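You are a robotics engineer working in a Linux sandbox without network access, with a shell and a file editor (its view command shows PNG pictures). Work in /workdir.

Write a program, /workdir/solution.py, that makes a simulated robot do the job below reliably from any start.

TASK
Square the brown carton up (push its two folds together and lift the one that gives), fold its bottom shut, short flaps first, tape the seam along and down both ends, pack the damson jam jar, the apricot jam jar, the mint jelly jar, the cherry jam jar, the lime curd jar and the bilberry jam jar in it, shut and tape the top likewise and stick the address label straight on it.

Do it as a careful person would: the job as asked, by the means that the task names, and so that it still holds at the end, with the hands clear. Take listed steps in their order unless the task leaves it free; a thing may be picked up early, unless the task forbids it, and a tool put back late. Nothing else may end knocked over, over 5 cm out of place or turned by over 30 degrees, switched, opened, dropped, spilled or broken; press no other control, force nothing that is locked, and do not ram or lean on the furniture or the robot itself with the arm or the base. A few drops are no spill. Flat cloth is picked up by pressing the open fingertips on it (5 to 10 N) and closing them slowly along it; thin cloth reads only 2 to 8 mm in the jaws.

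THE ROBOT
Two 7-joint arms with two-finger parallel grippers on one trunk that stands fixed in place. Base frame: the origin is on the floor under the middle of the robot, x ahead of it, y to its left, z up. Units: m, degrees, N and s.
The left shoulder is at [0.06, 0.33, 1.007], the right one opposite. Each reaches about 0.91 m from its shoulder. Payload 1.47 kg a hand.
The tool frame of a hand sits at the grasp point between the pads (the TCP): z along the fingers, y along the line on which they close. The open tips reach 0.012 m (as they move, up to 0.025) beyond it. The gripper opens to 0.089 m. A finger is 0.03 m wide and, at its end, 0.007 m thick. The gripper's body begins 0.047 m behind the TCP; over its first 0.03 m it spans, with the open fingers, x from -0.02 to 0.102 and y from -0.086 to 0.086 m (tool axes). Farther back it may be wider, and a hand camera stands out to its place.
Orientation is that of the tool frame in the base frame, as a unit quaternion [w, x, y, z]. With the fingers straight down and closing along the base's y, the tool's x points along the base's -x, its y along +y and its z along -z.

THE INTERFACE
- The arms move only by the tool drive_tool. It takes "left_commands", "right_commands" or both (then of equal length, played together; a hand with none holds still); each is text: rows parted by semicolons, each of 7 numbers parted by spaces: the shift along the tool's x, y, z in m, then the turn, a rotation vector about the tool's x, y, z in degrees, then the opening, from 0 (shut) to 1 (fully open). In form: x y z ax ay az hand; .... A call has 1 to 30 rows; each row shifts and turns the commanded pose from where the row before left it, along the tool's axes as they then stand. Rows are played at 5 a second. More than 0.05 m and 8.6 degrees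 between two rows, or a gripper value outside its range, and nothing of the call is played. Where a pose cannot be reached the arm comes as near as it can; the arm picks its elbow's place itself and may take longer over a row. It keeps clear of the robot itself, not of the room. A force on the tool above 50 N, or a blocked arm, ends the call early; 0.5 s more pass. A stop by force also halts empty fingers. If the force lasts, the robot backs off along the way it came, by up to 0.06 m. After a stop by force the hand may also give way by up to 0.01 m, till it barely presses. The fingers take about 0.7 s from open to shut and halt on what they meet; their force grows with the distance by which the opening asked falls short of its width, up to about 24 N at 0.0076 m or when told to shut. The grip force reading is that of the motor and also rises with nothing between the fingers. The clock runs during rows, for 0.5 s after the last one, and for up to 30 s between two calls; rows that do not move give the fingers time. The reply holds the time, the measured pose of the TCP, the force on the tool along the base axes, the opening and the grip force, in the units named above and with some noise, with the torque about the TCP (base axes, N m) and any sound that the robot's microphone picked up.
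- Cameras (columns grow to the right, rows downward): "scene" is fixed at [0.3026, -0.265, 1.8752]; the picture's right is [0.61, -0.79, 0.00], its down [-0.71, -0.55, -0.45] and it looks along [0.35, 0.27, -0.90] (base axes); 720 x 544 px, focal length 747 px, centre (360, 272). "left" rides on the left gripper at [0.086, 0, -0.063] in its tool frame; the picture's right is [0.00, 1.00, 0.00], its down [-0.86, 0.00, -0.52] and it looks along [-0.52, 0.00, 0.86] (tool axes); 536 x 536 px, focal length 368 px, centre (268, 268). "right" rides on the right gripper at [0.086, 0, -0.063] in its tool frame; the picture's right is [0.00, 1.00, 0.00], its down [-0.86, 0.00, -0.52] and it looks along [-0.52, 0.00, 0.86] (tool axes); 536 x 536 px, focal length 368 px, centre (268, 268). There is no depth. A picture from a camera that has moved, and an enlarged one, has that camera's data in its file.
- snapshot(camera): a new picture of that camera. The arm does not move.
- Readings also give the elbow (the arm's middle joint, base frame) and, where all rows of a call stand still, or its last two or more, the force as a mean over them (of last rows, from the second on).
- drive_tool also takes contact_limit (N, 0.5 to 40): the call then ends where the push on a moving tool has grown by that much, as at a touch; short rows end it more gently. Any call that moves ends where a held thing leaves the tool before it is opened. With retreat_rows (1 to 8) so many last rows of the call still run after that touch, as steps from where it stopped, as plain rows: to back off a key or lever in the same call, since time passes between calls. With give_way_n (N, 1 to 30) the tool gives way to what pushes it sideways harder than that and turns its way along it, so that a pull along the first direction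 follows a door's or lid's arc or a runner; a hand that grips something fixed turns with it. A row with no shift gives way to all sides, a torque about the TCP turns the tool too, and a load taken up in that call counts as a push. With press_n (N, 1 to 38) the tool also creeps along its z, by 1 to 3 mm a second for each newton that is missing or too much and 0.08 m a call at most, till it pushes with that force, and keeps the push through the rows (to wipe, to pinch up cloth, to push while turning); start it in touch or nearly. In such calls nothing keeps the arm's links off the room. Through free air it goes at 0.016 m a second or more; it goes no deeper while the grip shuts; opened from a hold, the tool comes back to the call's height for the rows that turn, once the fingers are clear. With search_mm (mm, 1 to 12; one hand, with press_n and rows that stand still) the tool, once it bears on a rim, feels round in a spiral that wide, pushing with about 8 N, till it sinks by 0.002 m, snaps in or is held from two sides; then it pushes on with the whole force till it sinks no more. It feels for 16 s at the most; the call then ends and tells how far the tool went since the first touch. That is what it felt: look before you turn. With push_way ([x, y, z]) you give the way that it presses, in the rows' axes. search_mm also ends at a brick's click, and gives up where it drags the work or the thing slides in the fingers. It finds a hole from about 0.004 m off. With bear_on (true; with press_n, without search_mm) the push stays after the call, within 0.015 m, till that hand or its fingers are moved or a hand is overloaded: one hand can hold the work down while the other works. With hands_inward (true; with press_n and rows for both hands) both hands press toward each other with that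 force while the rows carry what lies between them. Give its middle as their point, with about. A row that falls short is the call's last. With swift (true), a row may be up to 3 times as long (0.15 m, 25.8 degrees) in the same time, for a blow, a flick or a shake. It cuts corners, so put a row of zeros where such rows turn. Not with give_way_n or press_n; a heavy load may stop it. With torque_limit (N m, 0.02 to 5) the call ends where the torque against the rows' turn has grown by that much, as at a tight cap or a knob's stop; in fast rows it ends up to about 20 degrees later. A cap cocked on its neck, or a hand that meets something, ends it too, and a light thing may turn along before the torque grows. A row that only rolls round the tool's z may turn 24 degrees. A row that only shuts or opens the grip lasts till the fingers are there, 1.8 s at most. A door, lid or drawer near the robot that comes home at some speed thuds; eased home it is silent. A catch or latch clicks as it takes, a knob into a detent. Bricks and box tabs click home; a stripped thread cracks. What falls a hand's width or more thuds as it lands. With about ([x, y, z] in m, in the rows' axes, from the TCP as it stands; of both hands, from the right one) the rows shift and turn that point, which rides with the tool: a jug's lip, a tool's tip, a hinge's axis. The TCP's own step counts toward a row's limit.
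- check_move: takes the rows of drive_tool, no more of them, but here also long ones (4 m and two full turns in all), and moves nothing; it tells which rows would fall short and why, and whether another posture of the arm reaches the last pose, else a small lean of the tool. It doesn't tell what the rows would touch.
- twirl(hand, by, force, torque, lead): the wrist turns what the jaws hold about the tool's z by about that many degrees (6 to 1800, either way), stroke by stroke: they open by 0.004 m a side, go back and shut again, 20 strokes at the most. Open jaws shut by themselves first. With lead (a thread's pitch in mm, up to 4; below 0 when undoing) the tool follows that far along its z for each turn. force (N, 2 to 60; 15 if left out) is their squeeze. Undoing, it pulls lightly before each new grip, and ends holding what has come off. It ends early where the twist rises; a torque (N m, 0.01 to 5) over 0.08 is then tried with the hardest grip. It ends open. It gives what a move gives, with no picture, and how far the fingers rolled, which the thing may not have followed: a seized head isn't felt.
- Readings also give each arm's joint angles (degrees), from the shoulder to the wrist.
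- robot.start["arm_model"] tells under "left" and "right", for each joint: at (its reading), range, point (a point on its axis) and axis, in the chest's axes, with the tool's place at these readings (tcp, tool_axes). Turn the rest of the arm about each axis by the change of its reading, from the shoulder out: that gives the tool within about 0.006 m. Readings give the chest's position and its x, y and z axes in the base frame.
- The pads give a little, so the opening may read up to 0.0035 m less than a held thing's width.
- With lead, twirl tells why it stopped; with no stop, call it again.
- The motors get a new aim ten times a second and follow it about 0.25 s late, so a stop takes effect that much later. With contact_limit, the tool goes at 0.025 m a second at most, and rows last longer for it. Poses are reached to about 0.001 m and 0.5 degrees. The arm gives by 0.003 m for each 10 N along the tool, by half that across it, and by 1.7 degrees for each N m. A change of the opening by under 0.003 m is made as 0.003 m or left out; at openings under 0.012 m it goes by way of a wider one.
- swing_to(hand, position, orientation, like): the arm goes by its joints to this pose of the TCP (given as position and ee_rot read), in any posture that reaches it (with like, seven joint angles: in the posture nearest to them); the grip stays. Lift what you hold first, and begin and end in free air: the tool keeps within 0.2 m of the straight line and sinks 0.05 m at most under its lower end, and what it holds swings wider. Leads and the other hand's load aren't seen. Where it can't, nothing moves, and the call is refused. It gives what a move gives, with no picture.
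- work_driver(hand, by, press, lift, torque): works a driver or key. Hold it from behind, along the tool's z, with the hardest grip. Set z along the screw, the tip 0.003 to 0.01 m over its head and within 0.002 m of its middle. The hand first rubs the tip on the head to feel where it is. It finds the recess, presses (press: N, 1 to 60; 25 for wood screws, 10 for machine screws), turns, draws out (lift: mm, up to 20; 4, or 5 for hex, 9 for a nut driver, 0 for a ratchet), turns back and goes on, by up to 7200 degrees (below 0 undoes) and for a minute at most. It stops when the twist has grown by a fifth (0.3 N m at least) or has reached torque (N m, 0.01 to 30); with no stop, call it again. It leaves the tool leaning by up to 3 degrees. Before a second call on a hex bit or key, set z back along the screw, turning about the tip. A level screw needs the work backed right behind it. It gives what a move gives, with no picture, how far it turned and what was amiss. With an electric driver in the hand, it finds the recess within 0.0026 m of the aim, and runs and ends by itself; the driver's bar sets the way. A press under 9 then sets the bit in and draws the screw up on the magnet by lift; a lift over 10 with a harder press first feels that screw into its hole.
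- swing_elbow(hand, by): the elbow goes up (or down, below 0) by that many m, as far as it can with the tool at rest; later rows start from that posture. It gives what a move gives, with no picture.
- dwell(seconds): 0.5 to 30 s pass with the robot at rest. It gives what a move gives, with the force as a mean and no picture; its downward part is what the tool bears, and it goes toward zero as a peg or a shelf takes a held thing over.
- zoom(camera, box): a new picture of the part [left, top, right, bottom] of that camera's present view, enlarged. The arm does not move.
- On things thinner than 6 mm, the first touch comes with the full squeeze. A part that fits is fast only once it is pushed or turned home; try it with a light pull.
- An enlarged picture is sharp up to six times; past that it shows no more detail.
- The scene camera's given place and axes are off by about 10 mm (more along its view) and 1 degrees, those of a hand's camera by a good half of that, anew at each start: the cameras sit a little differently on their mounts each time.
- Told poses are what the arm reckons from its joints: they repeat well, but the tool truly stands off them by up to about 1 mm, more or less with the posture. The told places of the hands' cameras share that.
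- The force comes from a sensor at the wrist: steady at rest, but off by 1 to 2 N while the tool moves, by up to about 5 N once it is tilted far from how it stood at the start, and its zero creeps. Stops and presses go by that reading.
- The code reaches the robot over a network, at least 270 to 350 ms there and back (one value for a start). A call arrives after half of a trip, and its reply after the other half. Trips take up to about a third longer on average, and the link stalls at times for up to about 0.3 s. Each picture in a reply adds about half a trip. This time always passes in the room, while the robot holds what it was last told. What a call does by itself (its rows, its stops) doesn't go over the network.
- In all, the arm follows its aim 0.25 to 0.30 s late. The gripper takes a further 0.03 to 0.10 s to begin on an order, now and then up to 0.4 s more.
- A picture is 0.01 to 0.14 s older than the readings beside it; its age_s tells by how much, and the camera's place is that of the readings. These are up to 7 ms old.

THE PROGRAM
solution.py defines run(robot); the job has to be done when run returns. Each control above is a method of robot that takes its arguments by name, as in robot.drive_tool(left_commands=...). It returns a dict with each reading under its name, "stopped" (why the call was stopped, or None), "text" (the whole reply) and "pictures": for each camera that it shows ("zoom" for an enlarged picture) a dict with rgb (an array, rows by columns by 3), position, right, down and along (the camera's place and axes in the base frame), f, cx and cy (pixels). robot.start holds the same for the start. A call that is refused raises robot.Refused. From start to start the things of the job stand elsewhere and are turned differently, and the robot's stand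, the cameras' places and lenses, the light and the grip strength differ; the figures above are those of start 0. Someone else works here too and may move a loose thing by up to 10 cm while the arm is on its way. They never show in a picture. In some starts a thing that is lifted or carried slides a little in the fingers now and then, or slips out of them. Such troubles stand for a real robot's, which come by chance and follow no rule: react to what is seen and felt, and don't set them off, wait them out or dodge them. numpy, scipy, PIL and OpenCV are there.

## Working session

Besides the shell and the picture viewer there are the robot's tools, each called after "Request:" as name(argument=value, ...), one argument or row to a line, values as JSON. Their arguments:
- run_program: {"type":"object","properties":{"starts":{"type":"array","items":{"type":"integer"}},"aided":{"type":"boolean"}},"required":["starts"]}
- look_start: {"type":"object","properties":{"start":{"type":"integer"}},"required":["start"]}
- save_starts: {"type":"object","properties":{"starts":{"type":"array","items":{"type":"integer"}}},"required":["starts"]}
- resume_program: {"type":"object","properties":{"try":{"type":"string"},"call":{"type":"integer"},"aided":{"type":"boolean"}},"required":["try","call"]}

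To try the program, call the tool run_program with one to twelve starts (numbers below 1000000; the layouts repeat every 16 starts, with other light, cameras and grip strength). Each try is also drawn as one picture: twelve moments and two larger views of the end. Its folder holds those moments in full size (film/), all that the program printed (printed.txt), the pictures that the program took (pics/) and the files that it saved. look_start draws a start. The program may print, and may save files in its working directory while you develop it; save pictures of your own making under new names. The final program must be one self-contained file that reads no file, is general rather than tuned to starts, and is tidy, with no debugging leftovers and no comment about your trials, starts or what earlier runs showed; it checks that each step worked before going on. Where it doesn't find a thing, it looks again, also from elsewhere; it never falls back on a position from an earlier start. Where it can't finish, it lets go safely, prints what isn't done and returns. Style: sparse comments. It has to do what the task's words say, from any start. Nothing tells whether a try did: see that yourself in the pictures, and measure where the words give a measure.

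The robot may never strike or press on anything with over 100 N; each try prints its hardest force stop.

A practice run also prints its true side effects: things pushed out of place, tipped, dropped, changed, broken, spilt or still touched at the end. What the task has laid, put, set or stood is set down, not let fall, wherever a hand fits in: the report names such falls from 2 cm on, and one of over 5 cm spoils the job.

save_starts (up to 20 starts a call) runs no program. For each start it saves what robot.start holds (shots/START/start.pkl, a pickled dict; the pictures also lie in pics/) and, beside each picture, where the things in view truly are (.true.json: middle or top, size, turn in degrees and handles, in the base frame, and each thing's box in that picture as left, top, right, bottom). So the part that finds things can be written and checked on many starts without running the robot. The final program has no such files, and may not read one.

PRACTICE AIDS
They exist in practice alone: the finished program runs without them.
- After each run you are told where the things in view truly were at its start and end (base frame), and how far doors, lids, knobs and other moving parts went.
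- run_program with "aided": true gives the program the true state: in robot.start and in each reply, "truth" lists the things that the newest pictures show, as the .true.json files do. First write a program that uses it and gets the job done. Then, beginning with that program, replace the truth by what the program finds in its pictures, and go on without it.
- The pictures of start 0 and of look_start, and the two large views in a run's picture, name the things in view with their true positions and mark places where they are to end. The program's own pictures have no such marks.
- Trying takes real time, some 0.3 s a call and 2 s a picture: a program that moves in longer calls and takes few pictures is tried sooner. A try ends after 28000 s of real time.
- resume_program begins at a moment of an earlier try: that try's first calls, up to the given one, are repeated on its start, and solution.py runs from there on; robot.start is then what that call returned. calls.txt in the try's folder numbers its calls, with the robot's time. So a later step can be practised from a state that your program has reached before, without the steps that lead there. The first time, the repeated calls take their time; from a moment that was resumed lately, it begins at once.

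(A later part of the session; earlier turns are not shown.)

```bash
cd /workdir; sed -n 1,400p dev/p2_job.py
```

```text
JAR_WIDTH = 0.05
JAR_GRIP = 0.8
LEANS = (0, 15, 30, 45)
SLOTS = [(u, v) for u in (-0.042, 0.042) for v in (-0.056, 0, 0.056)]
PACKED_LID = LID + 0.008
ON_FLAPS, UPRIGHT, LYING = 0.876, 0.7925, 0.828
WORK_YAW = -15
GUN_GRIP = A([-0.203, 0.032, 0.773])
ROLLER = A([0.203, 0.032, 0.004])
ROLLER_RADIUS = 0.0125
FEEDER_TOP = 0.816


def seat(pose, z, turn=np.eye(3)):
    """A function that takes a goal from a thing's own frame into the base frame."""
    axes = rot(Z, pose[2]) @ turn
    return lambda p, R, opening=None: (level(pose, z) + axes @ p, axes @ R, opening)


def pair(at, goals):
    return {h: at(*goal) for h, goal in goals.items()}


def moved(goal, by):
    return (goal[0] + by, *goal[1:])


def backed(goal, distance):
    return moved(goal, -distance * goal[1][:, 2])


def block(low, high, pitch=0.015):
    grids = [np.linspace(a, b, 2 + int((b - a) / pitch)) for a, b in zip(low, high)]
    return np.stack(np.meshgrid(*grids), -1).reshape(-1, 3)


def hand_distance(points, goals):
    """How near a hand comes to each of the points on its way through the goals."""
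    nearest = np.full(len(points), np.inf)
    for p, R, opening in goals:
        w = opening * STROKE / 2
        boxes = A([[[-0.016, w, -0.012], [0.016, w + 0.008, tip(opening)]], [[-0.016, w, -0.03], [0.016, w + 0.022, -0.012]],
                   [[-0.02, 0, -0.06], [0.02, w + 0.04, -0.03]], [[-0.04, 0, -0.3], [0.04, 0.05, -0.047]],
                   [[-0.057, 0, -0.121], [0, 0.03, -0.081]], [[0, 0, -0.095], [0.107, 0.045, -0.06]]])
        seen = (points - p) @ R
        seen[:, 1] = abs(seen[:, 1])
        outside = np.maximum(np.maximum(boxes[:, None, 0] - seen, seen - boxes[:, None, 1]), 0)
        nearest = np.minimum(nearest, norm(outside, axis=-1).min(0))
    return nearest


def clearance(points, goals):
    return hand_distance(points, goals).min(initial=1.0)


def rectangle_distance(points, pose, half):
    seen = (points - level(pose, 0)) @ rot(Z, pose[2])
    return norm(np.maximum(abs(seen[..., :2]) - half, 0), axis=-1)


def fold_grips(angle, squeeze):
    """The hands at the two folds of a carton that has opened by angle, measured from the left fold."""
    reach = tip(0.5)
    fold = A([0, -0.24 - 0.17 * cos(angle), 0.002 + 0.17 * sin(angle)])
    R = rot(X, np.degrees(np.arctan2(fold[2] - 0.004, -fold[1])) * -1) @ hanging(-90)
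    right = fold - R @ [squeeze - 0.015, 0, reach - 0.006 - 0.01 * min(1, angle / 60)]
    lean = 0.9 * max(0, angle - 45)
    L = rot(X, -lean) @ hanging(-90)
    height = 0.0025 + 0.03 * sin(lean)
    inward = squeeze + ((height - 0.004) * cos(angle) / sin(angle) if lean else 0)
    return {'left': (A([0, -inward, height]) - L @ [0.015, 0, reach], L, 0.5), 'right': (right, R, 0.5)}


def squaring(flat, advance, x):
    """The hands' goals that open the flat carton and bring it straight, and where it lies on the way."""
    start = np.r_[place([[0, 0.205, 0]], flat)[0, :2], flat[2]]
    end = A([x, flat[1] + 0.205 - advance, 0])
    steps, covered = [], []
    for angle in np.r_[2:16:1.2, 16:30:2.4, 30:105:3.7]:
        fold = start + (end - start) * (cos(2) - cos(angle)) / (cos(2) - cos(104))
        steps.append(pair(seat(fold, TABLE), fold_grips(angle, np.interp(angle, [16, 30, 60, 90], [0.014, 0.01, 0.004, 0.001]))))
        half = 0.12 + 0.085 * max(0, cos(angle))
        covered.append((np.r_[place([[0, -half, 0]], fold)[0, :2], fold[2]], (0.137, half)))
    return pair(seat(start, TABLE), fold_grips(2, -0.007)), steps, covered, end


def clasp(half, height, tilt, squeeze, camera):
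    """Fingertips on the walls at y = +-half, the hands leaning toward z by tilt and their cameras toward camera * z."""
    corner = 0.012 * np.sign(tilt)
    goals = {}
    for h, s in SIDE.items():
        R = frame(-s * cos(tilt) * Y - sin(tilt) * Z, camera * Z)
        goals[h] = A([0, s * (half + 0.004 - squeeze), height + corner]) - R @ [corner * camera, 0, tip(0.55) - 0.004], R, 0.55
    return goals


def flap_pinches(angle, opening, leans, beyond=0.0):
    """The hands at the edges of the long flaps, which stand outward by angle."""
    goals = {}
    for (h, s), lean in zip(SIDE.items(), leans):
        edge = A([0, s * 0.087, 0.0505]) + rot(X, -s * angle) @ [0, 0, 0.0865 + beyond]
        goals[h] = edge, rot(X, -s * min(angle, 66)) @ rot(Y, -lean) @ hanging(0), opening
    return goals


def on_flap(outward, along, angle, radius):
    """Place and normal on the outside of a flap that is folded in by angle."""
    hinge = outward * (0.121 if outward[0] else 0.087) + Z * (0.047 if outward[0] else 0.0505)
    normal = outward * cos(angle) + Z * sin(angle)
    return hinge + along + radius * (Z * cos(angle) - outward * sin(angle)) + 0.002 * normal, normal


def short_flap_pushes(angle, gap=0.0):
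    """The open left hand pushes the far flap, and ends astride both; the right one pushes the near flap."""
    L = rot(Y, -25 * max(0, 1 - angle / 80)) @ rot(X, -22) @ hanging(-90)
    p = touch(*on_flap(X, 0.022 * Y, angle, 0.0745), L, 0, gap)[0] + 0.013 * L[:, 2] + STROKE / 2 * L[:, 1]
    R = rot(Z, 15) @ rot(Y, -55) @ hanging(0)
    return {'left': (p, L, 1.0), 'right': touch(*on_flap(-X, 0.015 * Y, angle, 0.055), R, 0, gap)}


def long_flap_push(h, angle, gap=0.0):
    s = SIDE[h]
    return touch(*on_flap(s * Y, -0.02 * X, angle, 0.07), rot(X, -55 * s) @ hanging(0), 0, gap)


class Job:
    def __init__(self, robot):
        self.arms = Arms(robot)
        self.mounts = {h: np.zeros(6) for h in SIDE}
        self.jars, self.packed, self.taken = {}, {}, {}
        self.work = self.gun = self.label = self.carton = self.height = None
        self.state = 'flat'
        self.retries = 0

    # Looking

    def view(self, h):
        return View(self.arms.snap(h), h, self.arms.gap(h), self.mounts[h])

    def aside(self, h):
        """Shifts the cameras' places for a second look."""
        return A([(0, 0, 0), (0.03, 0.04 * SIDE[h], 0), (-0.04, -0.02 * SIDE[h], 0.02)][self.retries % 3])

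    def look_round(self):
        """Pictures of the whole table, from four places for each hand."""
        self.arms.rest()
        ways = {}
        for h, s in SIDE.items():
            ways[h] = [viewpoint(self.aside(h) + [0.56, 0.42 * s, 1.22], [0.6, 0.33 * s, TABLE], -s * Y),
                       viewpoint(self.aside(h) + [0.46, 0.25 * s, 1.27], [0.53, 0.25 * s, TABLE], X),
                       viewpoint(self.aside(h) + [0.52, 0.44 * s, 1.2], [0.58, 0.55 * s, TABLE], s * Y),
                       viewpoint(self.aside(h) + [0.54, 0.16 * s, 1.2], [0.6, 0.26 * s, TABLE], s * Y)][::s]
        views = []
        for k in range(4):
            self.arms.go({h: [(*ways[h][k], 1.0)] for h in SIDE}, hold=1)
            views += [self.view(h) for h in SIDE]
        self.arms.rest()
        return views

    def look_down(self, h, target, top, height=0.3):
        eye = target + height * Z + self.aside(h)
        while not self.arms.reaches(h, *viewpoint(eye, target, top)):
            eye = eye + 0.02 * unit(level(self.arms.shoulder[h] - eye, 0))
        self.arms.move(h, *viewpoint(eye, target, top), 1.0, hold=1)
        return self.view(h)

    def look_at_carton(self):
        middle = level(self.carton, self.height)
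        goals = {h: viewpoint(middle + [-0.12, 0.24 * s, 0.3] + self.aside(h), middle, Z) for h, s in SIDE.items()}
        self.arms.go({h: [self.arms.raised(h, goal[0][2]), (*goal, 1.0)] for h, goal in goals.items()}, hold=1)
        return [self.view(h) for h in SIDE]

    def find_carton(self, state, before=None):
        """Finds the carton, and checks that it has gone from the state before to this one."""
        for _ in range(3):
            views = self.look_at_carton()
            if state == 'tube':
                pose, fit, angle = find_tube(views, self.carton)
                changed = angle > 66
            else:
                outline = box_outline(state, self.height)
                pose, fit = max((outline.fit(views, self.carton, *span) for span in ((0.02, 6), (0.12, 20))), key=lambda f: f[1])
                changed = before is None or fit > box_outline(before, self.height).fit(views, pose, 0.004, 1)[1]
            shift, self.carton = norm((pose - self.carton)[:2]), pose
            if shift < 0.04:
                break
        if fit < 0.38:
            raise Snag('the carton is not to be seen')
        if not changed:
            raise Snag('the carton has sprung back')
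        self.state = state
        return views

    def name_jars(self, views):
        """Gives each jar that is not packed yet the place of the lid that matches its colour best."""
        groups = gather([lid for view in views for lid in find_lids(view)], 0.02)
        groups = [g for g in groups if all(norm(g[0][0] - p) > 0.03 for p in self.packed.values())]
        names = [name for name in JARS if name not in self.packed]
        if len(groups) < len(names):
            raise Snag('not all jars are to be seen')
        costs = A([[mismatch(name, [hue for _, hue in g]) + 10 / len(g) for g in groups] for name in names]).reshape(len(names), len(groups))
        self.jars = {names[i]: np.median([c for c, _ in groups[k]], 0) for i, k in zip(*linear_sum_assignment(costs))}

    def follow_jars(self, view):
        """Notes where the jars in a picture stand now. Tells their names."""
        lids = [lid for lid in find_lids(view) if all(norm(lid[0] - p) > 0.03 for p in self.packed.values())]
        names = list(self.jars)
        costs = A([[mismatch(name, [hue]) + 300 * norm(c - self.jars[name]) for c, hue in lids] for name in names])
        seen = {names[i]: lids[k][0] for i, k in zip(*linear_sum_assignment(np.minimum(costs, 50))) if costs[i, k] < 50}
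        self.jars.update(seen)
        return list(seen)

    def survey(self):
        """Finds all the things on the table; the first time, it also calibrates the cameras and chooses where to work."""
        views = self.look_round()
        if self.work is None:
            self.mounts = calibrate(views)
        self.name_jars(views)
        gun, (label, whiteness) = find_gun(views), find_label(views)
        self.gun = self.gun if gun is None else gun
        self.label = label if whiteness > 0.9 else self.label
        if self.gun is None or self.label is None:
            raise Snag('the tape gun or the label is not to be seen')
        if self.state == 'flat':
            self.flat, fit = find_flat(views)
            if fit < 0.18:
                raise Snag('the flat carton is not to be seen')
        else:
            self.find_carton(self.state)
        if self.work is None:
            plan = Plan(views)
            edge = plan.front_edge()
            self.card, self.spots = plan.card(), plan.free_top(edge)
            self.work = A([np.clip(edge + 0.135, 0.555, 0.6), 0.01, WORK_YAW])

    # Keeping clear

    def fixtures(self):
        """Points on the things that stay where they are."""
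        clouds = [place(block([-0.057, -0.06, TABLE], [0.085, 0.06, FEEDER_TOP]), self.label),
                  place(block([-0.3, 0.018, 0.76], [-0.16, 0.045, 0.785]), self.gun),
                  place(block([-0.16, -0.013, 0.76], [0.013, 0.114, 0.8]), self.gun)]
        if self.card is not None:
            foot = np.linspace(*self.card, 30)
            clouds += [foot + up * A([0.3, 0, 1]) for up in np.arange(0, 0.28, 0.015)]
        return np.concatenate(clouds)

    def obstacles(self, without=None):
        rim = np.concatenate([ring(12) * JAR_WIDTH / 2 - depth * Z for depth in (0, 0.02, 0.04)] + [np.zeros((1, 3))])
        clouds = [self.fixtures()] + [p + rim for name, p in self.jars.items() if name != without]
        if self.state == 'spread':
            clouds.append(place(box_outline('spread', self.height).pieces.reshape(-1, 3), self.carton))
        return np.concatenate(clouds)

    def plan_squaring(self):
        """The least shift of the flat carton, and the least advance of its left fold, that leave the hands room."""
        fixtures = self.fixtures()
        shifts = sorted(block([-0.1, -0.12, 0], [0.04, 0.12, 0], 0.0201), key=norm)
        for shift in [np.zeros(3)] + shifts:
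            for advance in (0.15, 0.2):
                ready, steps, covered, _ = squaring(self.flat + shift, advance, self.work[0])
                goals = [(h, goal) for step in [ready] + steps[::3] for h, goal in step.items()]
                if all(self.arms.reaches(h, *goal) for h, goal in goals) and clearance(fixtures, [g for _, g in goals]) > 0.008:
                    return shift, advance, [g for _, g in goals], covered
        raise Snag('there is no room to open the carton')

    def in_the_way(self, spots, goals=(), covered=(), margin=0.0):
        rooms = [hand_distance(spots - 0.023 * Z, goals) - 0.043, rectangle_distance(spots, self.work, (0.5, 0.17)) - 0.06,
                 norm((spots - place([GUN_GRIP], self.gun))[:, :2], axis=1) - 0.1]
        return np.min(rooms + [rectangle_distance(spots, pose, half) - 0.035 for pose, half in covered], 0) < margin

    # Jars

    def jar_grips(self, h, spot, lean):
        out = azimuth(spot - self.arms.shoulder[h])
        for turn in np.arange(-40, 41, 10) if lean else np.arange(-90, 91, 15):
            goal = level(spot, JAR_GRIP - 0.01 * lean / 45), rot(Z, out + turn) @ rot(Y, -lean) @ hanging(0), 0.85
            if self.arms.reaches(h, *moved(goal, 0.09 * Z)) and norm(self.arms.stretch(h, *goal[:2])) > 0.27:
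                yield goal, turn

    def best_grip(self, name, spot, hands, leans):
        """Hand, goal and lean for holding a jar at spot, and how much room there is."""
        others = self.obstacles(name)
        others = others[norm(others - spot, axis=1) < 0.35]
        choices = []
        for h in hands:
            for lean in leans:
                for goal, turn in self.jar_grips(h, spot, lean):
                    room = clearance(others, [goal, backed(goal, 0.03), backed(goal, 0.06)])
                    merit = min(room, 0.016) - 1e-4 * lean - 2e-5 * abs(turn) + 0.02 * SIDE[h] * spot[1]
                    choices.append((merit, h, goal, lean, room))
        return max(choices, key=lambda c: c[0])[1:] if choices else (None, None, 0, -1)

    def travel(self, h, goal, height, **options):
        """Goes to the goal no lower than height."""
        over = self.arms.within_reach(h, level(goal[0], max(goal[0][2], height)), goal[1])
        self.arms.go({h: [self.arms.raised(h, height), over, goal]}, **options)

    def pick_jar(self, name, leans):
        """Looks at the jar from close by, follows it if it has moved, and lifts it."""
        arms = self.arms
        for _ in range(4):
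            spot = self.jars[name]
            h, goal, lean, room = self.best_grip(name, spot, SIDE, leans)
            if room < 0.002:
                raise Snag('there is no way to grip the %s jar' % name)
            for other, s in SIDE.items():
                if other != h and (s * arms.aim[other][0][1] < 0.25 or arms.aim[other][0][2] < 0.88):
                    self.travel(other, (A([0.42, 0.33 * s, 1.05]), hanging(0)), 1.0)
            self.travel(h, backed(goal, 0.11), self.headroom(), hold=1)
            if name not in self.follow_jars(self.view(h)):
                raise Snag('the %s jar is not where it was' % name)
            if norm(self.jars[name] - spot) < 0.008:
                break
        else:
            raise Snag('the %s jar does not stay put' % name)
        goal = moved(goal, self.jars[name] - spot)
        arms.move(h, *backed(goal, 0.055))
        if arms.move(h, *goal, contact_limit=6):
            raise Snag('something is in the way of the %s jar' % name)
        self.lift(h, goal, JAR_WIDTH)
        return h, lean

    def lift(self, h, goal, width):
        self.arms.grip(h, width)
        self.taken[h] = goal[:2]
        self.arms.move(h, goal[0] + 0.07 * Z, step=0.02)

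    def headroom(self):
        return 0.92 if self.state == 'flat' else 1.0

    def set_down(self, h, goal, clear, touch=3):
        """Lowers a held thing from clear above the goal till it stands. Tells how much too high it is."""
        self.arms.move(h, *moved(goal, clear * Z)[:2])
        self.arms.move(h, *moved(goal, -0.008 * Z)[:2], step=0.005, contact_limit=touch)
        return self.arms.pose(h)[0][2] - goal[0][2]

    def put(self, h, goal, height):
        """Carries the held thing to the goal, sets it down and leaves it."""
        arms = self.arms
        self.travel(h, moved(goal, 0.09 * Z)[:2], height)
        self.set_down(h, goal, 0.03)
        arms.release(h, arms.holding[h] + 0.024)
        arms.move(h, *backed(goal, 0.1)[:2])

    def park(self, name, blocked):
        """Moves the jar to a free place, from where the upright hand can take it later."""
        h, lean = self.pick_jar(name, LEANS)
        spots = self.spots[~blocked]
        spots = spots[[self.arms.reaches(h, level(p, 0.93), hanging(0)) for p in spots]]
        room = KDTree(self.obstacles(name)[:, :2]).query(spots[:, :2])[0]
        merit = np.minimum(room, 0.075) - 0.08 * norm(spots - self.jars[name], axis=1)
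        for k in np.argsort(-merit)[:60]:
            _, goal, _, gap = self.best_grip(name, spots[k], [h], [lean])
            if room[k] > 0.036 and gap > 0.008:
                self.put(h, goal, self.headroom() - 0.035)
                self.jars[name] = level(goal[0], LID)
                return
        raise Snag('there is no free place for the %s jar' % name)

    def awkward(self, name):
        return self.best_grip(name, self.jars[name], SIDE, [0])[3] < 0.005

    def make_room(self):
        """Moves jars that stand in the way or out of easy reach to the sides, and the flat carton clear of the rest."""
        seen = True
        for _ in range(20):
            shift, _, goals, covered = self.plan_squaring()
            covered += [(self.flat, (0.137, 0.205))] * bool(shift.any())
            blocking = self.in_the_way(A(list(self.jars.values())), goals, covered)
            names = [name for name, blocks in zip(self.jars, blocking) if blocks or self.awkward(name)]
            if names:
                ease = lambda name: min(self.best_grip(name, self.jars[name], SIDE, LEANS)[3], 0.012) + 0.01 * abs(self.jars[name][1])
                self.park(max(names, key=ease), self.in_the_way(self.spots, goals, covered, 0.008))
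                seen = False
            elif not seen:
                self.survey()
                seen = True
            elif shift.any():
                self.slide_flat(shift)
                self.survey()
            else:
                return
        raise Snag('there is no room to open the carton')

    def slot(self, name, h):
        """The place in the carton for this jar that leaves the others within reach of their hands."""
        at = seat(self.carton, JAR_GRIP + 0.007)
        slots = [at(A([u, v, 0]), hanging(-90 if v > 0 else 90))[:2] for u, v in SLOTS]
        slots = [s for s in slots if all(norm((s[0] - p)[:2]) > 0.03 for p in self.packed.values())]
        hands = {other: 'left' if p[1] > 0 else 'right' for other, p in self.jars.items()} | {name: h}
        if len(slots) < len(hands):
            raise Snag('there is no room in the carton')
        costs = [[norm(self.arms.stretch(hand, *s)) ** 8 for s in slots] for hand in hands.values()]
        goal = slots[linear_sum_assignment(costs)[1][list(hands).index(name)]]
        for p in self.packed.values():
            apart = level(goal[0] - p, 0)
            goal = moved(goal, unit(apart) * np.clip(0.055 - norm(apart), 0, 0.005))
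```

```bash
cd /workdir; sed -n 400,740p dev/p2_job.py; cat dev/p3_dev.py; cat dev/b.sh dev/lg.sh
```

```text
            goal = moved(goal, unit(apart) * np.clip(0.055 - norm(apart), 0, 0.005))
        return goal

    def pack(self, name):
        arms = self.arms
        if name in self.packed:
            return
        if self.awkward(name):
            self.park(name, self.in_the_way(self.spots))
        h, _ = self.pick_jar(name, [0])
        goal = self.slot(name, h)
        above = arms.within_reach(h, *moved(goal, 0.19 * Z))
        arms.go({h: [arms.raised(h, 1.0), above]})
        if self.set_down(h, goal, 0.085, 4) > 0.015:
            raise Snag('the %s jar does not go down into the carton' % name)
        arms.release(h, 0.058)
        arms.go({h: [moved(goal, 0.085 * Z), moved(goal, 0.13 * Z), (*above[:2], 1.0)]}, hold=1)
        self.packed[name] = level(goal[0], PACKED_LID)
        del self.jars[name]
        self.follow_packed([self.view(h)])
        arms.move(h, A([0.48, 0.3 * SIDE[h], 1.02]))

    def follow_packed(self, views):
        """Notes where the jars stand in the carton. Tells which of them are not to be seen."""
        lids = [c for view in views for c, _ in find_lids(view, PACKED_LID)]
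        missing = []
        for name, p in self.packed.items():
            near = [c for c in lids if norm(c - p) < 0.025]
            if near:
                self.packed[name] = np.median(near, 0)
            else:
                missing.append(name)
        return missing

    def check_packing(self):
        self.arms.rest()
        above = self.look_down('left', level(self.carton, PACKED_LID), X, 0.34)
        missing = self.follow_packed([above] + self.find_carton('spread'))
        missing += [name for name, p in self.packed.items() if rectangle_distance(p, self.carton, (LONG, WIDE)) > 0]
        if missing:
            raise Snag('the %s jar does not stand in the carton' % missing[0])

    # The carton

    def slide_flat(self, shift):
        arms = self.arms
        press = lambda gap: touch(level(self.flat, TABLE + 0.008), Z, hanging(0), 0.8, gap)
        self.travel('left', press(0.025), 0.92)
        arms.move('left', *press(-0.002), step=0.005, hold=1)
        arms.move('left', *arms.shifted('left', shift), step=0.008, hold=1)
        arms.move('left', *arms.shifted('left', 0.15 * Z))

    def square(self):
        arms = self.arms
        self.make_room()
        advance = self.plan_squaring()[1]
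        ready, steps, _, end = squaring(self.flat, advance, self.work[0])
        arms.both([{h: arms.within_reach(h, *moved(goal, 0.2 * Z)) for h, goal in ready.items()},
                   {h: moved(goal, 0.06 * Z) for h, goal in ready.items()}])
        if arms.both([ready], contact_limit=8):
            raise Snag('something is in the way at the folds')
        arms.both(steps[:1], step=0.005)
        arms.check_clasp(6)
        arms.both(steps[1:])
        # Bent well past square, the walls spring back to square.
        arc = lambda angle: 0.17 * A([0, -cos(angle), sin(angle)])
        bent = lambda angle, lift=0.0: moved(steps[-1]['right'], arc(angle) - arc(104) + lift * Z)
        left = steps[-1]['left']
        arms.go({'left': [moved(left, A([0, 0.02, 0.015])), moved(left, A([0, 0.04, 0.06])), moved(left, A([0, 0.16, 0.2]))],
                 'right': [bent(108), bent(110), bent(112)]}, step=0.02)
        arms.go({'right': [bent(120), bent(128)]}, step=0.012)
        arms.go({'right': [bent(135), bent(142), bent(150)]}, step=0.004, contact_limit=10)
        arms.go({'right': [bent(angle, 0.0003 * (140 - angle)) for angle in range(130, 70, -10)] +
                          [moved(bent(80), A([0, -0.03, 0.08]))]}, step=0.012)
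        self.carton, self.height, self.state = end - [0, 0.115, 0], LYING, 'tube'
        self.find_carton('tube')

    def stand_up(self):
        """Takes the lying tube between the fingertips and stands it on its top flaps."""
        arms = self.arms
        start, end = self.carton, A([self.work[0] - 0.025, 0.03, 0])
        lying = lambda squeeze, lift=0.0, tilt=28: pair(seat(start, LYING + lift), clasp(0.122, 0, tilt, squeeze, 1))
        standing = lambda squeeze, lift=0.0: pair(seat(end, ON_FLAPS + lift, rot(Y, 90)), clasp(0.122, 0, 0, squeeze, 1))
        arms.both([lying(-0.03, 0.16), lying(-0.03, 0.02), lying(-0.02)])
        arms.both([lying(0.005)], step=0.008, hold=2)
        arms.check_clasp(3)
        arms.both([lying(0.005, 0.12, 15)], step=0.02)
        arms.both([pair(seat(start + k * (end - start), LYING + 0.12, rot(Y, 90 * k)), clasp(0.122, 0, 15 * (1 - k), 0.005, 1))
                   for k in np.linspace(0, 1, 16)[1:]])
        arms.both([standing(0.005, 0.012)], step=0.02)
        arms.both([standing(0.005, 0.001)], step=0.004, hold=1)
        arms.both([standing(-0.02)], step=0.008)
        arms.both([standing(-0.04, 0.05), standing(-0.06, 0.2)])
        self.carton, self.height, self.state = end - [0, 0, 90], ON_FLAPS, 'open'
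        self.find_carton('open')

    def spread_flaps(self):
        """Takes the long flaps, turns the carton by them if it stands crosswise, and bends them outward."""
        arms = self.arms
        start = self.carton
        crosswise = abs(start[2] - WORK_YAW) > 20
        end = self.work if crosswise else start
        leans = (30, -8 if crosswise else 10)
        at = seat(start, self.height)
        above = pair(at, flap_pinches(0, 0.6, leans, 0.06))
        arms.both([{h: moved(goal, A([0, 0.12 * SIDE[h], 0.02])) for h, goal in above.items()}, above])
        arms.both([pair(at, flap_pinches(0, 0.6, leans))], step=0.02)
        if crosswise:
            arms.both([pair(at, flap_pinches(0, 0, leans))], hold=4)
            arms.both([pair(seat(start + k * (end - start), self.height + 0.012), flap_pinches(0, 0, leans)) for k in np.linspace(0, 1, 16)])
            at = seat(end, self.height)
            arms.both([pair(at, flap_pinches(0, 0, leans))], step=0.006, hold=1)
        arms.both([pair(at, flap_pinches(angle, 0.15, leans)) for angle in np.r_[0, 0, 0:76:6.25, 75:34:-8]])
        arms.both([pair(at, flap_pinches(35, 0.5, leans, beyond)) for beyond in (0, 0, 0.06)], step=0.02)
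        self.carton = end
        self.find_carton('spread', 'open')

    def fold(self):
        """Folds the short flaps in and the long ones over them."""
        arms = self.arms
        at = seat(self.carton, self.height)
        near = lambda goal, *by: at(*moved(goal, A(by)))
        ready = short_flap_pushes(0, 0.02)
        arms.both([{'left': near(ready['left'], -0.03, 0.1, 0.07), 'right': near(ready['right'], -0.02, -0.12, 0.12)},
                   {'left': near(ready['left'], 0, 0, 0.05), 'right': near(ready['right'], -0.02, 0, 0.04)}, pair(at, ready)])
        arms.both([pair(at, short_flap_pushes(angle)) for angle in np.linspace(0, 97, 14)], hold=1)
        held = short_flap_pushes(97)
        long = lambda h, *angles: [at(*long_flap_push(h, angle)) for angle in angles]
        first, second = long_flap_push('right', -38, 0.02), long_flap_push('left', -38, 0.02)
        arms.go({'right': [near(held['right'], -0.06, 0, 0.04), near((held['right'][0], first[1]), -0.08, -0.22, 0.06),
                           near(first, 0, -0.04, 0.01), at(*first)] + long('right', *range(-35, 81, 10), 80)})
        arms.go({'left': [at(*backed(held['left'], 0.12)), near(second, 0, 0.05, 0.13), near(second, 0, 0.04, 0.01), at(*second)],
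                 'right': long('right', 80, 90, 93, 93)})
        arms.go({'left': long('left', *range(-35, 86, 10), 92)}, hold=1)
        arms.go({h: long(h, 80, 70, 60, 50, 40, 30) + [near(long_flap_push(h, 30), 0, 0.08 * s, 0.08)] for h, s in SIDE.items()})
        self.find_carton('folded', 'spread')

    def turn_over(self):
        arms = self.arms
        start, end = self.carton, self.work
        lifted = 0.94

        def grasp(k, z, squeeze):
            """The hands after share k of the half turn, with the gripped point at height z."""
            pose, turn = start + k * (end - start), rot(Y, -180 * k)
            return pair(seat(pose, z, turn), clasp(WIDE, 0, 40 * (1 - 2 * k), squeeze, -1))
        low, high = ON_FLAPS - 0.02, UPRIGHT + 0.02
        arms.both([grasp(0, 1.05, -0.08), grasp(0, low + 0.03, -0.025), grasp(0, low, -0.02)])
        arms.both([grasp(0, low, 0.005)], step=0.008, hold=2)
        arms.check_clasp(3)
        arms.both([grasp(0, lifted, 0.005)], step=0.02)
        arms.both([grasp(k, lifted, 0.005) for k in np.linspace(0, 1, 30)[1:]])
        arms.both([grasp(1, high + 0.015, 0.005)], step=0.02)
        arms.both([grasp(1, high, 0.005)], step=0.004, hold=1)
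        arms.both([grasp(1, high, -0.02)], step=0.008)
        arms.both([grasp(1, high + 0.04, -0.03), grasp(1, 1.0, -0.07)])
        self.carton, self.height, self.state = end, UPRIGHT, 'open'
        self.find_carton('open')

    # Taping

    def take_gun(self):
        arms = self.arms
        for _ in range(3):
            view = self.look_down('right', place([[-0.16, 0.032, 0.78]], self.gun)[0], heading(self.gun[2]))
            seen = find_gun([view])
            if seen is None:
                raise Snag('the tape gun is not where it was')
            shift, self.gun = norm((seen - self.gun)[:2]), seen
            if shift < 0.02:
                break
        goal = place([GUN_GRIP], self.gun)[0], hanging(self.gun[2]), 0.6
        arms.go({'right': [moved(goal, 0.12 * Z), moved(goal, 0.045 * Z)]})
        if arms.move('right', *goal, contact_limit=6):
            raise Snag('something is in the way of the tape gun')
        self.lift('right', goal, 0.022)
        arms.move('right', *arms.within_reach('right', *moved(goal, 0.28 * Z)[:2]), step=0.025)

    def tape(self):
        """The left hand holds the flaps down while the right one rolls the tape up the far end, along and down."""
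        arms = self.arms
        arms.rest()
        self.take_gun()
        at = seat(self.carton, self.height)
        axes = rot(Z, self.carton[2])
        front, side = rot(Y, -35) @ hanging(0), rot(X, -35) @ hanging(-90)
        hold = lambda u, R, opening, gap: at(*touch(A([u, 0, HIGH]), Z, R, opening, gap))
        arms.move('left', *hold(-0.06, front, 1, 0.11))
        arms.go({'left': [hold(-0.06, front, o, gap) for o, gap in ((1, 0.06), (0.9, 0.03), (0.6, 0.01), (0.4, -0.006))]}, step=0.008)
        offset = np.zeros(3)

        def gun(u, z, facing, tilt, push, gap=0.0):
            """The roller pushed on the carton's outline at (u, z), allowing for how the arm gives."""
            normal = A([cos(facing), 0, sin(facing)])
            R = frame(Y, A([sin(tilt), 0, -cos(tilt)]))
            give = push * (0.00065 * normal + 0.00135 * (normal @ R[:, 1]) * R[:, 1])
            return at(A([u, 0, z]) + (ROLLER_RADIUS + gap) * normal - give + offset - R @ ROLLER, R)

        def roll(*steps, push=6.0):
            """Rolls through the steps, then corrects the way by the push that is felt. Tells that push."""
            arms.go({'right': [gun(*step, push) for step in steps]}, step=0.008, turn=4, hold=2)
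            _, _, facing, tilt = steps[-1]
            normal = A([cos(facing), 0, sin(facing)])
            felt = (arms.force('right') - idle) @ axes @ normal
            offset[:] += normal * np.clip(felt - push, -5, 5) * (0.00065 + 0.00135 * cos(facing - tilt) ** 2) * 0.8
            return felt
        clear = gun(LONG, 0, 0, 8, 0, 0.018)
        over = gun(LONG, 0.1, 0, 12, 0, 0.02)
        arms.go({'right': [arms.within_reach('right', *moved(over, A([-0.05, -0.2, 0.02]))[:2]), arms.within_reach('right', *over[:2]), clear]}, hold=3)
        idle = arms.force('right')
        arms.heard.clear()
        roll((LONG, 0, 0, 6), push=1.5)
        for _ in range(5):
            if roll((LONG, 0, 0, 6)) > 4.8:
                break
        roll((LONG, 0.022, 0, 6))
        if 'rip' not in arms.heard:
            raise Snag('the tape does not stick')
        roll(*[(LONG, HIGH, facing, 6) for facing in (0, 30, 60, 90)], (0.105, HIGH, 90, 6))
        roll((0.06, HIGH, 90, 10))
        arms.go({'left': [hold(-0.07, front, 0.4, 0.04), moved(hold(-0.07, front, 0.5, 0.06), 0.15 * axes[:, 1]),
                          moved(hold(0.02, side, 0.5, 0.06), 0.15 * axes[:, 1])]})
        roll((-0.02, HIGH, 90, 35))
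        roll((-0.095, HIGH, 90, 57))
        arms.go({'left': [hold(0.02, side, 0.5, gap) for gap in (0.04, 0.01, 0.002, -0.007)]}, hold=1)
        # A hard push would lock the roller on the corner, so it goes round lightly.
        arms.go({'right': [gun(-0.118, HIGH, 90, 63, 5), gun(-0.12, HIGH, 115, 65, 4), gun(-LONG, 0.049, 145, 67, 2.5),
                           gun(-LONG, 0.049, 175, 68, 1), gun(-LONG, 0.042, 180, 68, 1)]}, step=0.008, turn=4)
        for _ in range(5):
            if roll((-LONG, 0.042, 180, 68), push=5) > 4:
                break
        roll((-LONG, 0.025, 180, 68), push=5)
        roll((-LONG, 0, 180, 68), push=5)
        arms.heard.clear()
        for tilt, gap in ((45, 0), (28, 0.003), (20, 0.004)):
            arms.move('right', *gun(-LONG, 0, 180, tilt, 0, gap), turn=5, hold=1)
            if 'snap' in arms.heard:
                break
        else:
            raise Snag('the tape is not cut')
        away = gun(-LONG, 0.13, 180, 25, 0, 0.04)
        arms.go({'right': [gun(-LONG, 0, 180, 25, 0, 0.03), away, moved(away, A([0.1, -0.25, 0]))],
                 'left': [hold(0.02, side, 0.5, 0.02), moved(hold(0.02, side, 0.5, 0.12), 0.1 * Y)]})
        self.put('right', self.taken['right'], 1.05)
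        arms.rest()
        if taped_share(self.find_carton('shut'), self.carton, self.height + HIGH) < 0.9:
            raise Snag('the tape does not cover the seam')

    # The label

    def stick_label(self):
        """Takes the label by its overhanging third, lays it on the carton far end first, and presses it on."""
        arms = self.arms
        arms.rest()
        view = self.look_down('left', level(self.label, FEEDER_TOP), X, 0.26)
        self.label, whiteness = find_label([view])
        if whiteness < 0.9:
            raise Snag('the label is not where it was')
        tab = rot(Y, 32)

        def pinch(hinge, swing, opening=None):
            """The hand on the label's near third, whose crease lies at hinge."""
            R = tab @ rot(Z, swing) @ frame(X, Y)
            return hinge - 0.021 * tab[:, 0] - tip(0) * R[:, 2], R, opening
        feeder, crease = seat(self.label, FEEDER_TOP), -0.019 * X
        peeling = [crease + [-0.02, 0, 0.02], crease + [-0.07, 0, 0.05], crease + [-0.07, 0, 0.17]]
        for swing in (0, 20, -20, 40, -40, 55):
            way = [feeder(*pinch(hinge, swing)) for hinge in [crease - 0.05 * X] + peeling]
            if min(norm(arms.stretch('left', *goal[:2])) for goal in way) > 0.25:
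                break
        self.travel('left', feeder(*pinch(crease + [-0.05, 0, 0.01], swing, 0.6)), 0.93)
        arms.move('left', *feeder(*pinch(crease, swing)), step=0.01)
        arms.move('left', opening=0, hold=4)
        arms.go({'left': way[1:]}, step=0.012)
        top = seat(self.carton, self.height + HIGH)
        far = A([0.04, 0.04, 0])
        laying = lambda angle, lift=0.0: top(*pinch(far + 0.076 * A([-cos(angle), 0, sin(angle)]) + lift * Z, swing))
        self.travel('left', laying(63, 0.025), 1.0, hold=2)
        arms.go({'left': [laying(63, -0.002)] + [laying(angle) for angle in range(58, 0, -7)]}, step=0.008, hold=1)
        thumb = rot(X, 20) @ hanging(0)
        spot = lambda along, gap: top(*touch(far - along * X, Z, thumb, 0, gap))
        self.travel('right', moved(spot(0.02, 0.04), -0.1 * Y), 0.95)
        arms.go({'right': [spot(0.02, 0.03), spot(0.02, 0.008), spot(0.02, -0.003)]}, hold=1)
        arms.move('left', opening=0.14, hold=3)
        end = arms.aim['left']
        back = -top(np.zeros(3), tab)[1][:, 0]
        arms.move('left', *moved(end, 0.03 * back), step=0.005)
        arms.go({'left': [moved(end, 0.06 * back), moved(end, 0.06 * back + [0, 0.2, 0.1])]})
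        for along in (0.057, 0.095):
            arms.go({'right': [arms.shifted('right', 0.03 * Z), spot(along, 0.03), spot(along, 0.015), spot(along, 0.005), spot(along, -0.003)]}, hold=2)
        arms.move('right', *spot(0.095, 0.08))
        arms.rest()
        middle = top(far - 0.057 * X, np.eye(3))[0]
        seen, whiteness = find_label([self.look_down('left', middle, X)], middle[2], middle)
        if whiteness < 0.9 or abs(wrap(seen[2] - self.carton[2], 180)) > 8:
            raise Snag('the label does not lie straight on the carton')

    # The whole job

    def let_go(self):
        """Puts back what the hands hold and takes them out of the way."""
        arms = self.arms
        idle = [h for h in SIDE if h not in arms.holding]
        if idle:
            arms.go({h: [(None, None, min(1, arms.gap(h) / STROKE + 0.15))] for h in idle}, hold=3)
            arms.go({h: [arms.within_reach(h, *moved(backed(arms.aim[h], 0.04), up * Z)) for up in (0, 0.08)] for h in idle}, step=0.02)
        for h in list(arms.holding):
            self.put(h, self.taken[h], 1.05)
        arms.rest()

    def attempt(self, step):
        """Does a step. After a snag it lets go, looks at everything afresh and tries again."""
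        before = self.state
        for self.retries in range(5):
            try:
                if self.retries and step != self.survey:
                    self.survey()
                return step() if self.state == before else None
            except Snag as snag:
                trouble = snag
                self.let_go()
        raise trouble

    def steps(self):
        jobs = {'square the carton up': [self.survey, self.square],
                'fold the bottom shut': [self.stand_up, self.spread_flaps, self.fold],
                'tape the bottom': [self.tape],
                'turn the carton over': [self.turn_over, self.spread_flaps],
                **{'pack the %s jar' % name: [partial(self.pack, name)] for name in JARS},
                'shut the top': [self.check_packing, self.fold],
                'tape the top': [self.tape],
                'stick the label on': [self.stick_label, self.arms.rest]}
        return [(name, step) for name, steps in jobs.items() for step in steps]


import glob, os, pickle, sys, time, traceback, json
RESUME = None
FIRST, LAST = 0, 99
#CONFIG
LOG = []


def fmt(v, k=3):
    return ' '.join('%.*f' % (k, x) for x in v)


def log(*a):
    with open('log.txt', 'a') as f:
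        print(*a, file=f)


def truth_line(T):
    s = []
    for n, t in T.items():
        if 'now' in t:
            w = n.split()[2:]
            s.append('%s%s=%.0f' % (w[0][0].upper(), w[1][0], t['now']))
    s.sort()
    if 'brown carton inside' in T: s.append('in %s yaw %s' % (T['brown carton inside']['top'], T['brown carton inside']['yaw']))
    if 'red tape gun' in T and T['red tape gun']['centre'][2] > 0.775: s.append('gun %s tilt %s' % (T['red tape gun']['centre'], T['red tape gun']['tilt']))
    if 'brown carton' in T: s.append('tilt %s' % T['brown carton'].get('tilt'))
    return ' '.join(s)


_call = Arms.call
def call(self, name, **kw):
    self.n = CALLS[0] = getattr(self, 'n', 0) + 1
    who = [f.name + ':' + str(f.lineno) for f in traceback.extract_stack()[:-1] if f.name not in ('go', 'move', 'both', 'snap', 'view', 'run', '<listcomp>', '<lambda>')][-2:]
    try:
        r = _call(self, name, **kw)
    except Exception as e:
        log('[%d]' % self.n, name, who, 'REFUSED', str(e)[:200]); raise
    L = self.last
    s = '[%d t=%.0f] %s %s' % (self.n, L['clock'], name[:5], '<'.join(who[::-1]))
    if name == 'snapshot':
        T = {t['name']: t for t in r.get('truth', [])}
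        self.truth = T
        s += ' ' + kw['camera'] + ' ' + truth_line(T)
        if T: json.dump(T, open('truth_%03d.json' % self.n, 'w'))
    else:
        for h in SIDE:
            if h + '_commands' in kw or kw.get('hand') == h or norm(self.force(h)) > 7:
                s += ' | %s %s F(%s) T(%s) o=%.1f J(%s)' % (h[0].upper(), fmt(L[h + '_position']), fmt(self.force(h), 1), fmt(L[h + '_torque'], 2), 1000 * self.gap(h), fmt(L[h + '_joint angles'], 0))
        known = ('clock', 'left_', 'right_', 'chest', 'left joints', 'right joints')
        s += ' ' + ' '.join('TOUCH' if 'as much as was asked' in l else l[:170] for l in r['text'].split('\n') if l and not l.startswith(known))
    log(s)
    return r
Arms.call = call


def true_carton(job, state, hands):
    T = job.arms.truth
    t = T['brown carton inside']
    if state == 'tube':
        yaw = wrap(t['yaw'] + 90)
        return np.r_[place([[0.045, 0, 0]], [*t['top'][:2], yaw])[0, :2], yaw]
    return np.r_[t['top'][:2], job.carton[2] + wrap(t['yaw'] - job.carton[2], 180)]


_find = Job.find_carton
def find_carton(self, state, before=None):
    expected = self.carton.copy()
    try:
        return _find(self, state, before)
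    finally:
        try: true = true_carton(self, state, SIDE)
        except Exception: true = self.carton
        log('CARTON', state, self.arms.n, 2, 'height', self.height, 'expected', fmt(expected), 'true', fmt(true), 'err', fmt((self.carton - true) * [1000, 1000, 1], 1))
Job.find_carton = find_carton
_init = Snag.__init__
def snag_init(self, *a):
    _init(self, *a); f = traceback.extract_stack()[-2]
    log('SNAG', a, f.name, f.lineno); print('snag', CALLS[0], *a)
Snag.__init__ = snag_init
CALLS = [0]
def logged(name):
    f = globals()[name]
    def g(*a, **k):
        r = f(*a, **k); log('VISION', name, np.array2string(np.hstack(r), precision=3) if r is not None and not isinstance(r, float) and (not isinstance(r, tuple) or r[0] is not None) else r); return r
    globals()[name] = g
for _n in ('find_tube', 'taped_share', 'find_label', 'find_flat', 'find_gun'): logged(_n)


_fp = Job.follow_packed
def follow_packed(self, views):
    seen = [[c for c, _ in find_lids(v, PACKED_LID)] for v in views]
    r = _fp(self, views)
    log('PACKED', [sum(any(norm(c - p) < 0.025 for c in s) for s in seen) for p in self.packed.values()], r, ' '.join('%.0f,%.0f' % tuple(1000 * ((p - level(self.carton, 0)) @ rot(Z, self.carton[2]))[:2]) for p in self.packed.values()))
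    return r
Job.follow_packed = follow_packed
#EXTRA

def run(robot):
    job = Job(robot)
    first = 0
    if robot.start['clock'] > 0:
        for f in glob.glob('/workdir/runs/*/state_*.pkl'):
            if '/%03d_' % RESUME in f:
                d = pickle.load(open(f, 'rb'))
                if norm(A(d['at']) - np.r_[robot.start['left_position'], robot.start['right_position']]) < 0.001 and abs(d['clock'] - robot.start['clock']) < 3:
                    job.__dict__.update(d['job']); job.arms.aim, job.arms.n, first = d['aim'], d['n'], d['k']
        assert first, 'no state'
    for k, (name, step) in list(enumerate(job.steps()))[first:LAST + 1]:
        L = job.arms.last
        pickle.dump(dict(job={a: b for a, b in job.__dict__.items() if a != 'arms'}, aim=job.arms.aim, n=getattr(job.arms, 'n', 0), k=k,
                         at=np.r_[L['left_position'], L['right_position']], clock=L['clock']), open('state_%02d.pkl' % k, 'wb'))
        log('=== STEP', k, name, getattr(step, '__name__', ''), 'after call', getattr(job.arms, 'n', 0))
        try:
            job.attempt(step) if hasattr(job, 'attempt') else step()
        except Exception as e:
            log(traceback.format_exc())
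            print('FAILED step', k, name, repr(e)[:200], 'call', job.arms.n)
            job.arms.snap('scene')
            return
    job.arms.snap('scene')
    print('done', job.arms.last['clock'])
#!/bin/bash
# b.sh "config line" [extra.py] : dev build
cd /workdir/dev; sed "s/^#CONFIG/$1/" p3_dev.py | sed "/^#EXTRA/r ${2:-/dev/null}" | cat p0_core.py p1_vision.py p2_job.py - > /workdir/solution.py; python3 -m py_compile /workdir/solution.py
#!/bin/bash
# lg.sh run start from to [J|T]: compact log
awk -v a=$3 -v b=$4 '/^\[/{n=substr($1,2)+0} n>=a && n<=b' /workdir/runs/$(printf %03d $1)_start$2/log.txt | grep -v '^  ' | sed -E 's/<<module>:[0-9]+//; s/<attempt:[0-9]+//; s/ drive / /; s/; the commanded pose.*//' | { if [[ "$5" != *J* ]]; then sed -E 's/ J\([^)]*\)//g'; else cat; fi; } | { if [[ "$5" != *T* ]]; then sed -E 's/ T\([^)]*\)//g'; else cat; fi; } | cut -c1-260
```

```bash
cd /workdir; cat dev/x3.py; cat dev/x2.py; ls runs | tail -30; ls runs/048_start52/pics | head -50; cat dev/off.py; cat dev/sheet.py
```

```text
def tilt_now(job):
    job.arms.snap('scene'); t = job.arms.truth.get('red tape gun')
    return '%s/%.0f' % (t['tilt'], 1000 * t['centre'][2]) if t else '?'

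def run(robot):
    job = Job(robot); arms = job.arms
    job.survey()
    for a, lean in TRIES:
        view = job.look_down('right', place([[-0.16, 0.032, 0.78]], job.gun)[0], heading(job.gun[2]))
        job.gun = find_gun([view])
        goal = place([[a, 0.032, 0.773]], job.gun)[0], rot(Z, job.gun[2]) @ rot(Y, -lean) @ hanging(0), 0.6
        arms.go({'right': [moved(goal, 0.12 * Z), goal]})
        arms.grip('right', 0.022)
        arms.move('right', goal[0] + 0.12 * Z, step=0.02, hold=5)
        s = tilt_now(job)
        arms.move('right', hold=25)
        print(a, lean, 'grip', arms.last['right_grip_force'], s, tilt_now(job), fmt(arms.last['right_torque'], 2))
        arms.snap('right')
        arms.move('right', goal[0] + 0.002 * Z, step=0.02, hold=2)
        arms.release('right', 0.05)
        arms.move('right', goal[0] + 0.12 * Z)
TRIES = [(-0.203, 0), (-0.203, 0), (-0.196, 0), (-0.203, 20), (-0.203, -15), (-0.203, 0)]


def run(robot):
    job = Job(robot); arms = job.arms
    d = pickle.load(open('/workdir/runs/044_start54/state_05.pkl', 'rb')); job.__dict__.update(d['job'])
    at = seat(job.carton, job.height); axes = rot(Z, job.carton[2])
    offset = np.zeros(3)
    def gun(u, z, facing, tilt, push, gap=0.0):
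        normal = A([cos(facing), 0, sin(facing)])
        R = frame(Y, A([sin(tilt), 0, -cos(tilt)]))
        give = push * (0.00065 * normal + 0.00135 * (normal @ R[:, 1]) * R[:, 1])
        return at(A([u, 0, z]) + (ROLLER_RADIUS + gap) * normal - give + offset - R @ ROLLER, R)
    p, R = arms.pose('right')
    now = (p + R @ ROLLER - level(job.carton, job.height)) @ axes
    print('roller', now)
    offset[:] = [0.001, 0, 0.003]
    print('offset', offset)
    # keep the commanded poses
    arms.aim['right'] = (p + axes @ [0.003, 0, 0], R, 0.006 / STROKE)
    arms.aim['left'] = (*arms.aim['left'][:2], 0.5)
    for z, tilt, gap in WAY:
        arms.heard.clear()
        arms.move('right', *gun(-LONG, z, 180, tilt, 0, gap), turn=5, step=0.008, hold=1)
        print(z, tilt, gap, arms.heard, fmt(arms.force('right') @ axes, 1))
        if 'snap' in arms.heard: break

WAY = [(0, 45, 0), (0, 30, 0.003), (0.004, 30, 0.003), (0.008, 30, 0.003), (0.012, 30, 0.003), (0.016, 30, 0.003), (0.02, 30, 0.003), (0.024, 30, 0.003), (0.028, 30, 0.003), (0.034, 30, 0.003), (0.04, 30, 0.003), (0.05, 30, 0.003), (0.06, 30, 0.003), (0.08, 30, 0.003), (0.1, 30, 0.01)]
036_start7
037_start0
037_start6
037_start7
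038_start7
039_start7
040_start7
041_start7
042_start16
042_start17
042_start18
042_start19
042_start22
043_start32
043_start33
043_start34
043_start35
044_start49
044_start52
044_start53
044_start54
044_start55
044_start56
045_start54
046_start54
047_start54
048_start16
048_start52
048_start54
048_start68
000_left.json
000_left.png
000_right.json
000_right.png
000_scene.json
000_scene.png
004_left.json
004_left.png
005_right.json
005_right.png
008_left.json
008_left.png
009_right.json
009_right.png
011_left.json
011_left.png
012_right.json
012_right.png
015_left.json
015_left.png
016_right.json
016_right.png
024_right.json
024_right.png
029_scene.json
029_scene.png
032_scene.json
032_scene.png
033_right.json
033_right.png
039_right.json
039_right.png
044_scene.json
044_scene.png
047_scene.json
047_scene.png
048_right.json
048_right.png
054_right.json
054_right.png
059_scene.json
059_scene.png
062_scene.json
062_scene.png
063_right.json
063_right.png
069_right.json
069_right.png
074_scene.json
074_scene.png
import json, glob, pickle, sys, time, os
for _f in ('p0_core.py', 'p1_vision.py'):
    if os.path.exists('/workdir/dev/' + _f): exec(open('/workdir/dev/' + _f).read())
np.set_printoptions(precision=4, suppress=True, linewidth=160)
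def load(f):
    f = f[:-4] if f.endswith('.png') else f
    d = json.load(open(f + '.json'))
    p = {k: (np.array(v) if isinstance(v, list) else v) for k, v in d.items()}
    p['rgb'] = cv2.imread(f + '.png')[:, :, ::-1].copy()
    return p
def things(s):
    T = {}
    for f in glob.glob('/workdir/shots/%d/pics/*.true.json' % (s % 16)):
        for t in json.load(open(f))['things']: T[t['name']] = t
    return T
def montage(ims, cols, out='/workdir/tmp/a.png'):
    h, w = max(i.shape[0] for i in ims), max(i.shape[1] for i in ims)
    rows = (len(ims) + cols - 1) // cols
    M = np.zeros((rows * h, cols * w, 3), np.uint8)
    for k, i in enumerate(ims):
        i = np.clip(i, 0, 255).astype(np.uint8)
        if i.ndim == 2: i = np.dstack([i] * 3)
        M[k // cols * h:k // cols * h + i.shape[0], k % cols * w:k % cols * w + i.shape[1]] = i
    cv2.imwrite(out, M[:, :, ::-1])
import sys, glob
from PIL import Image, ImageDraw
# usage: sheet.py out cols width files...
out, cols, w = sys.argv[1], int(sys.argv[2]), int(sys.argv[3])
fs = sys.argv[4:]
ims = [Image.open(f).convert('RGB') for f in fs]
ims = [i.resize((w, int(i.size[1] * w / i.size[0])), Image.LANCZOS) for i in ims]
h = max(i.size[1] for i in ims)
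rows = (len(ims) + cols - 1) // cols
W = Image.new('RGB', (cols * w, rows * h))
for k, i in enumerate(ims):
    d = ImageDraw.Draw(i); d.rectangle([0, 0, 130, 12], fill='black'); d.text((2, 0), fs[k].split('/')[-1][:-4], fill='white')
    W.paste(i, ((k % cols) * w, (k // cols) * h))
W.save(out)
```

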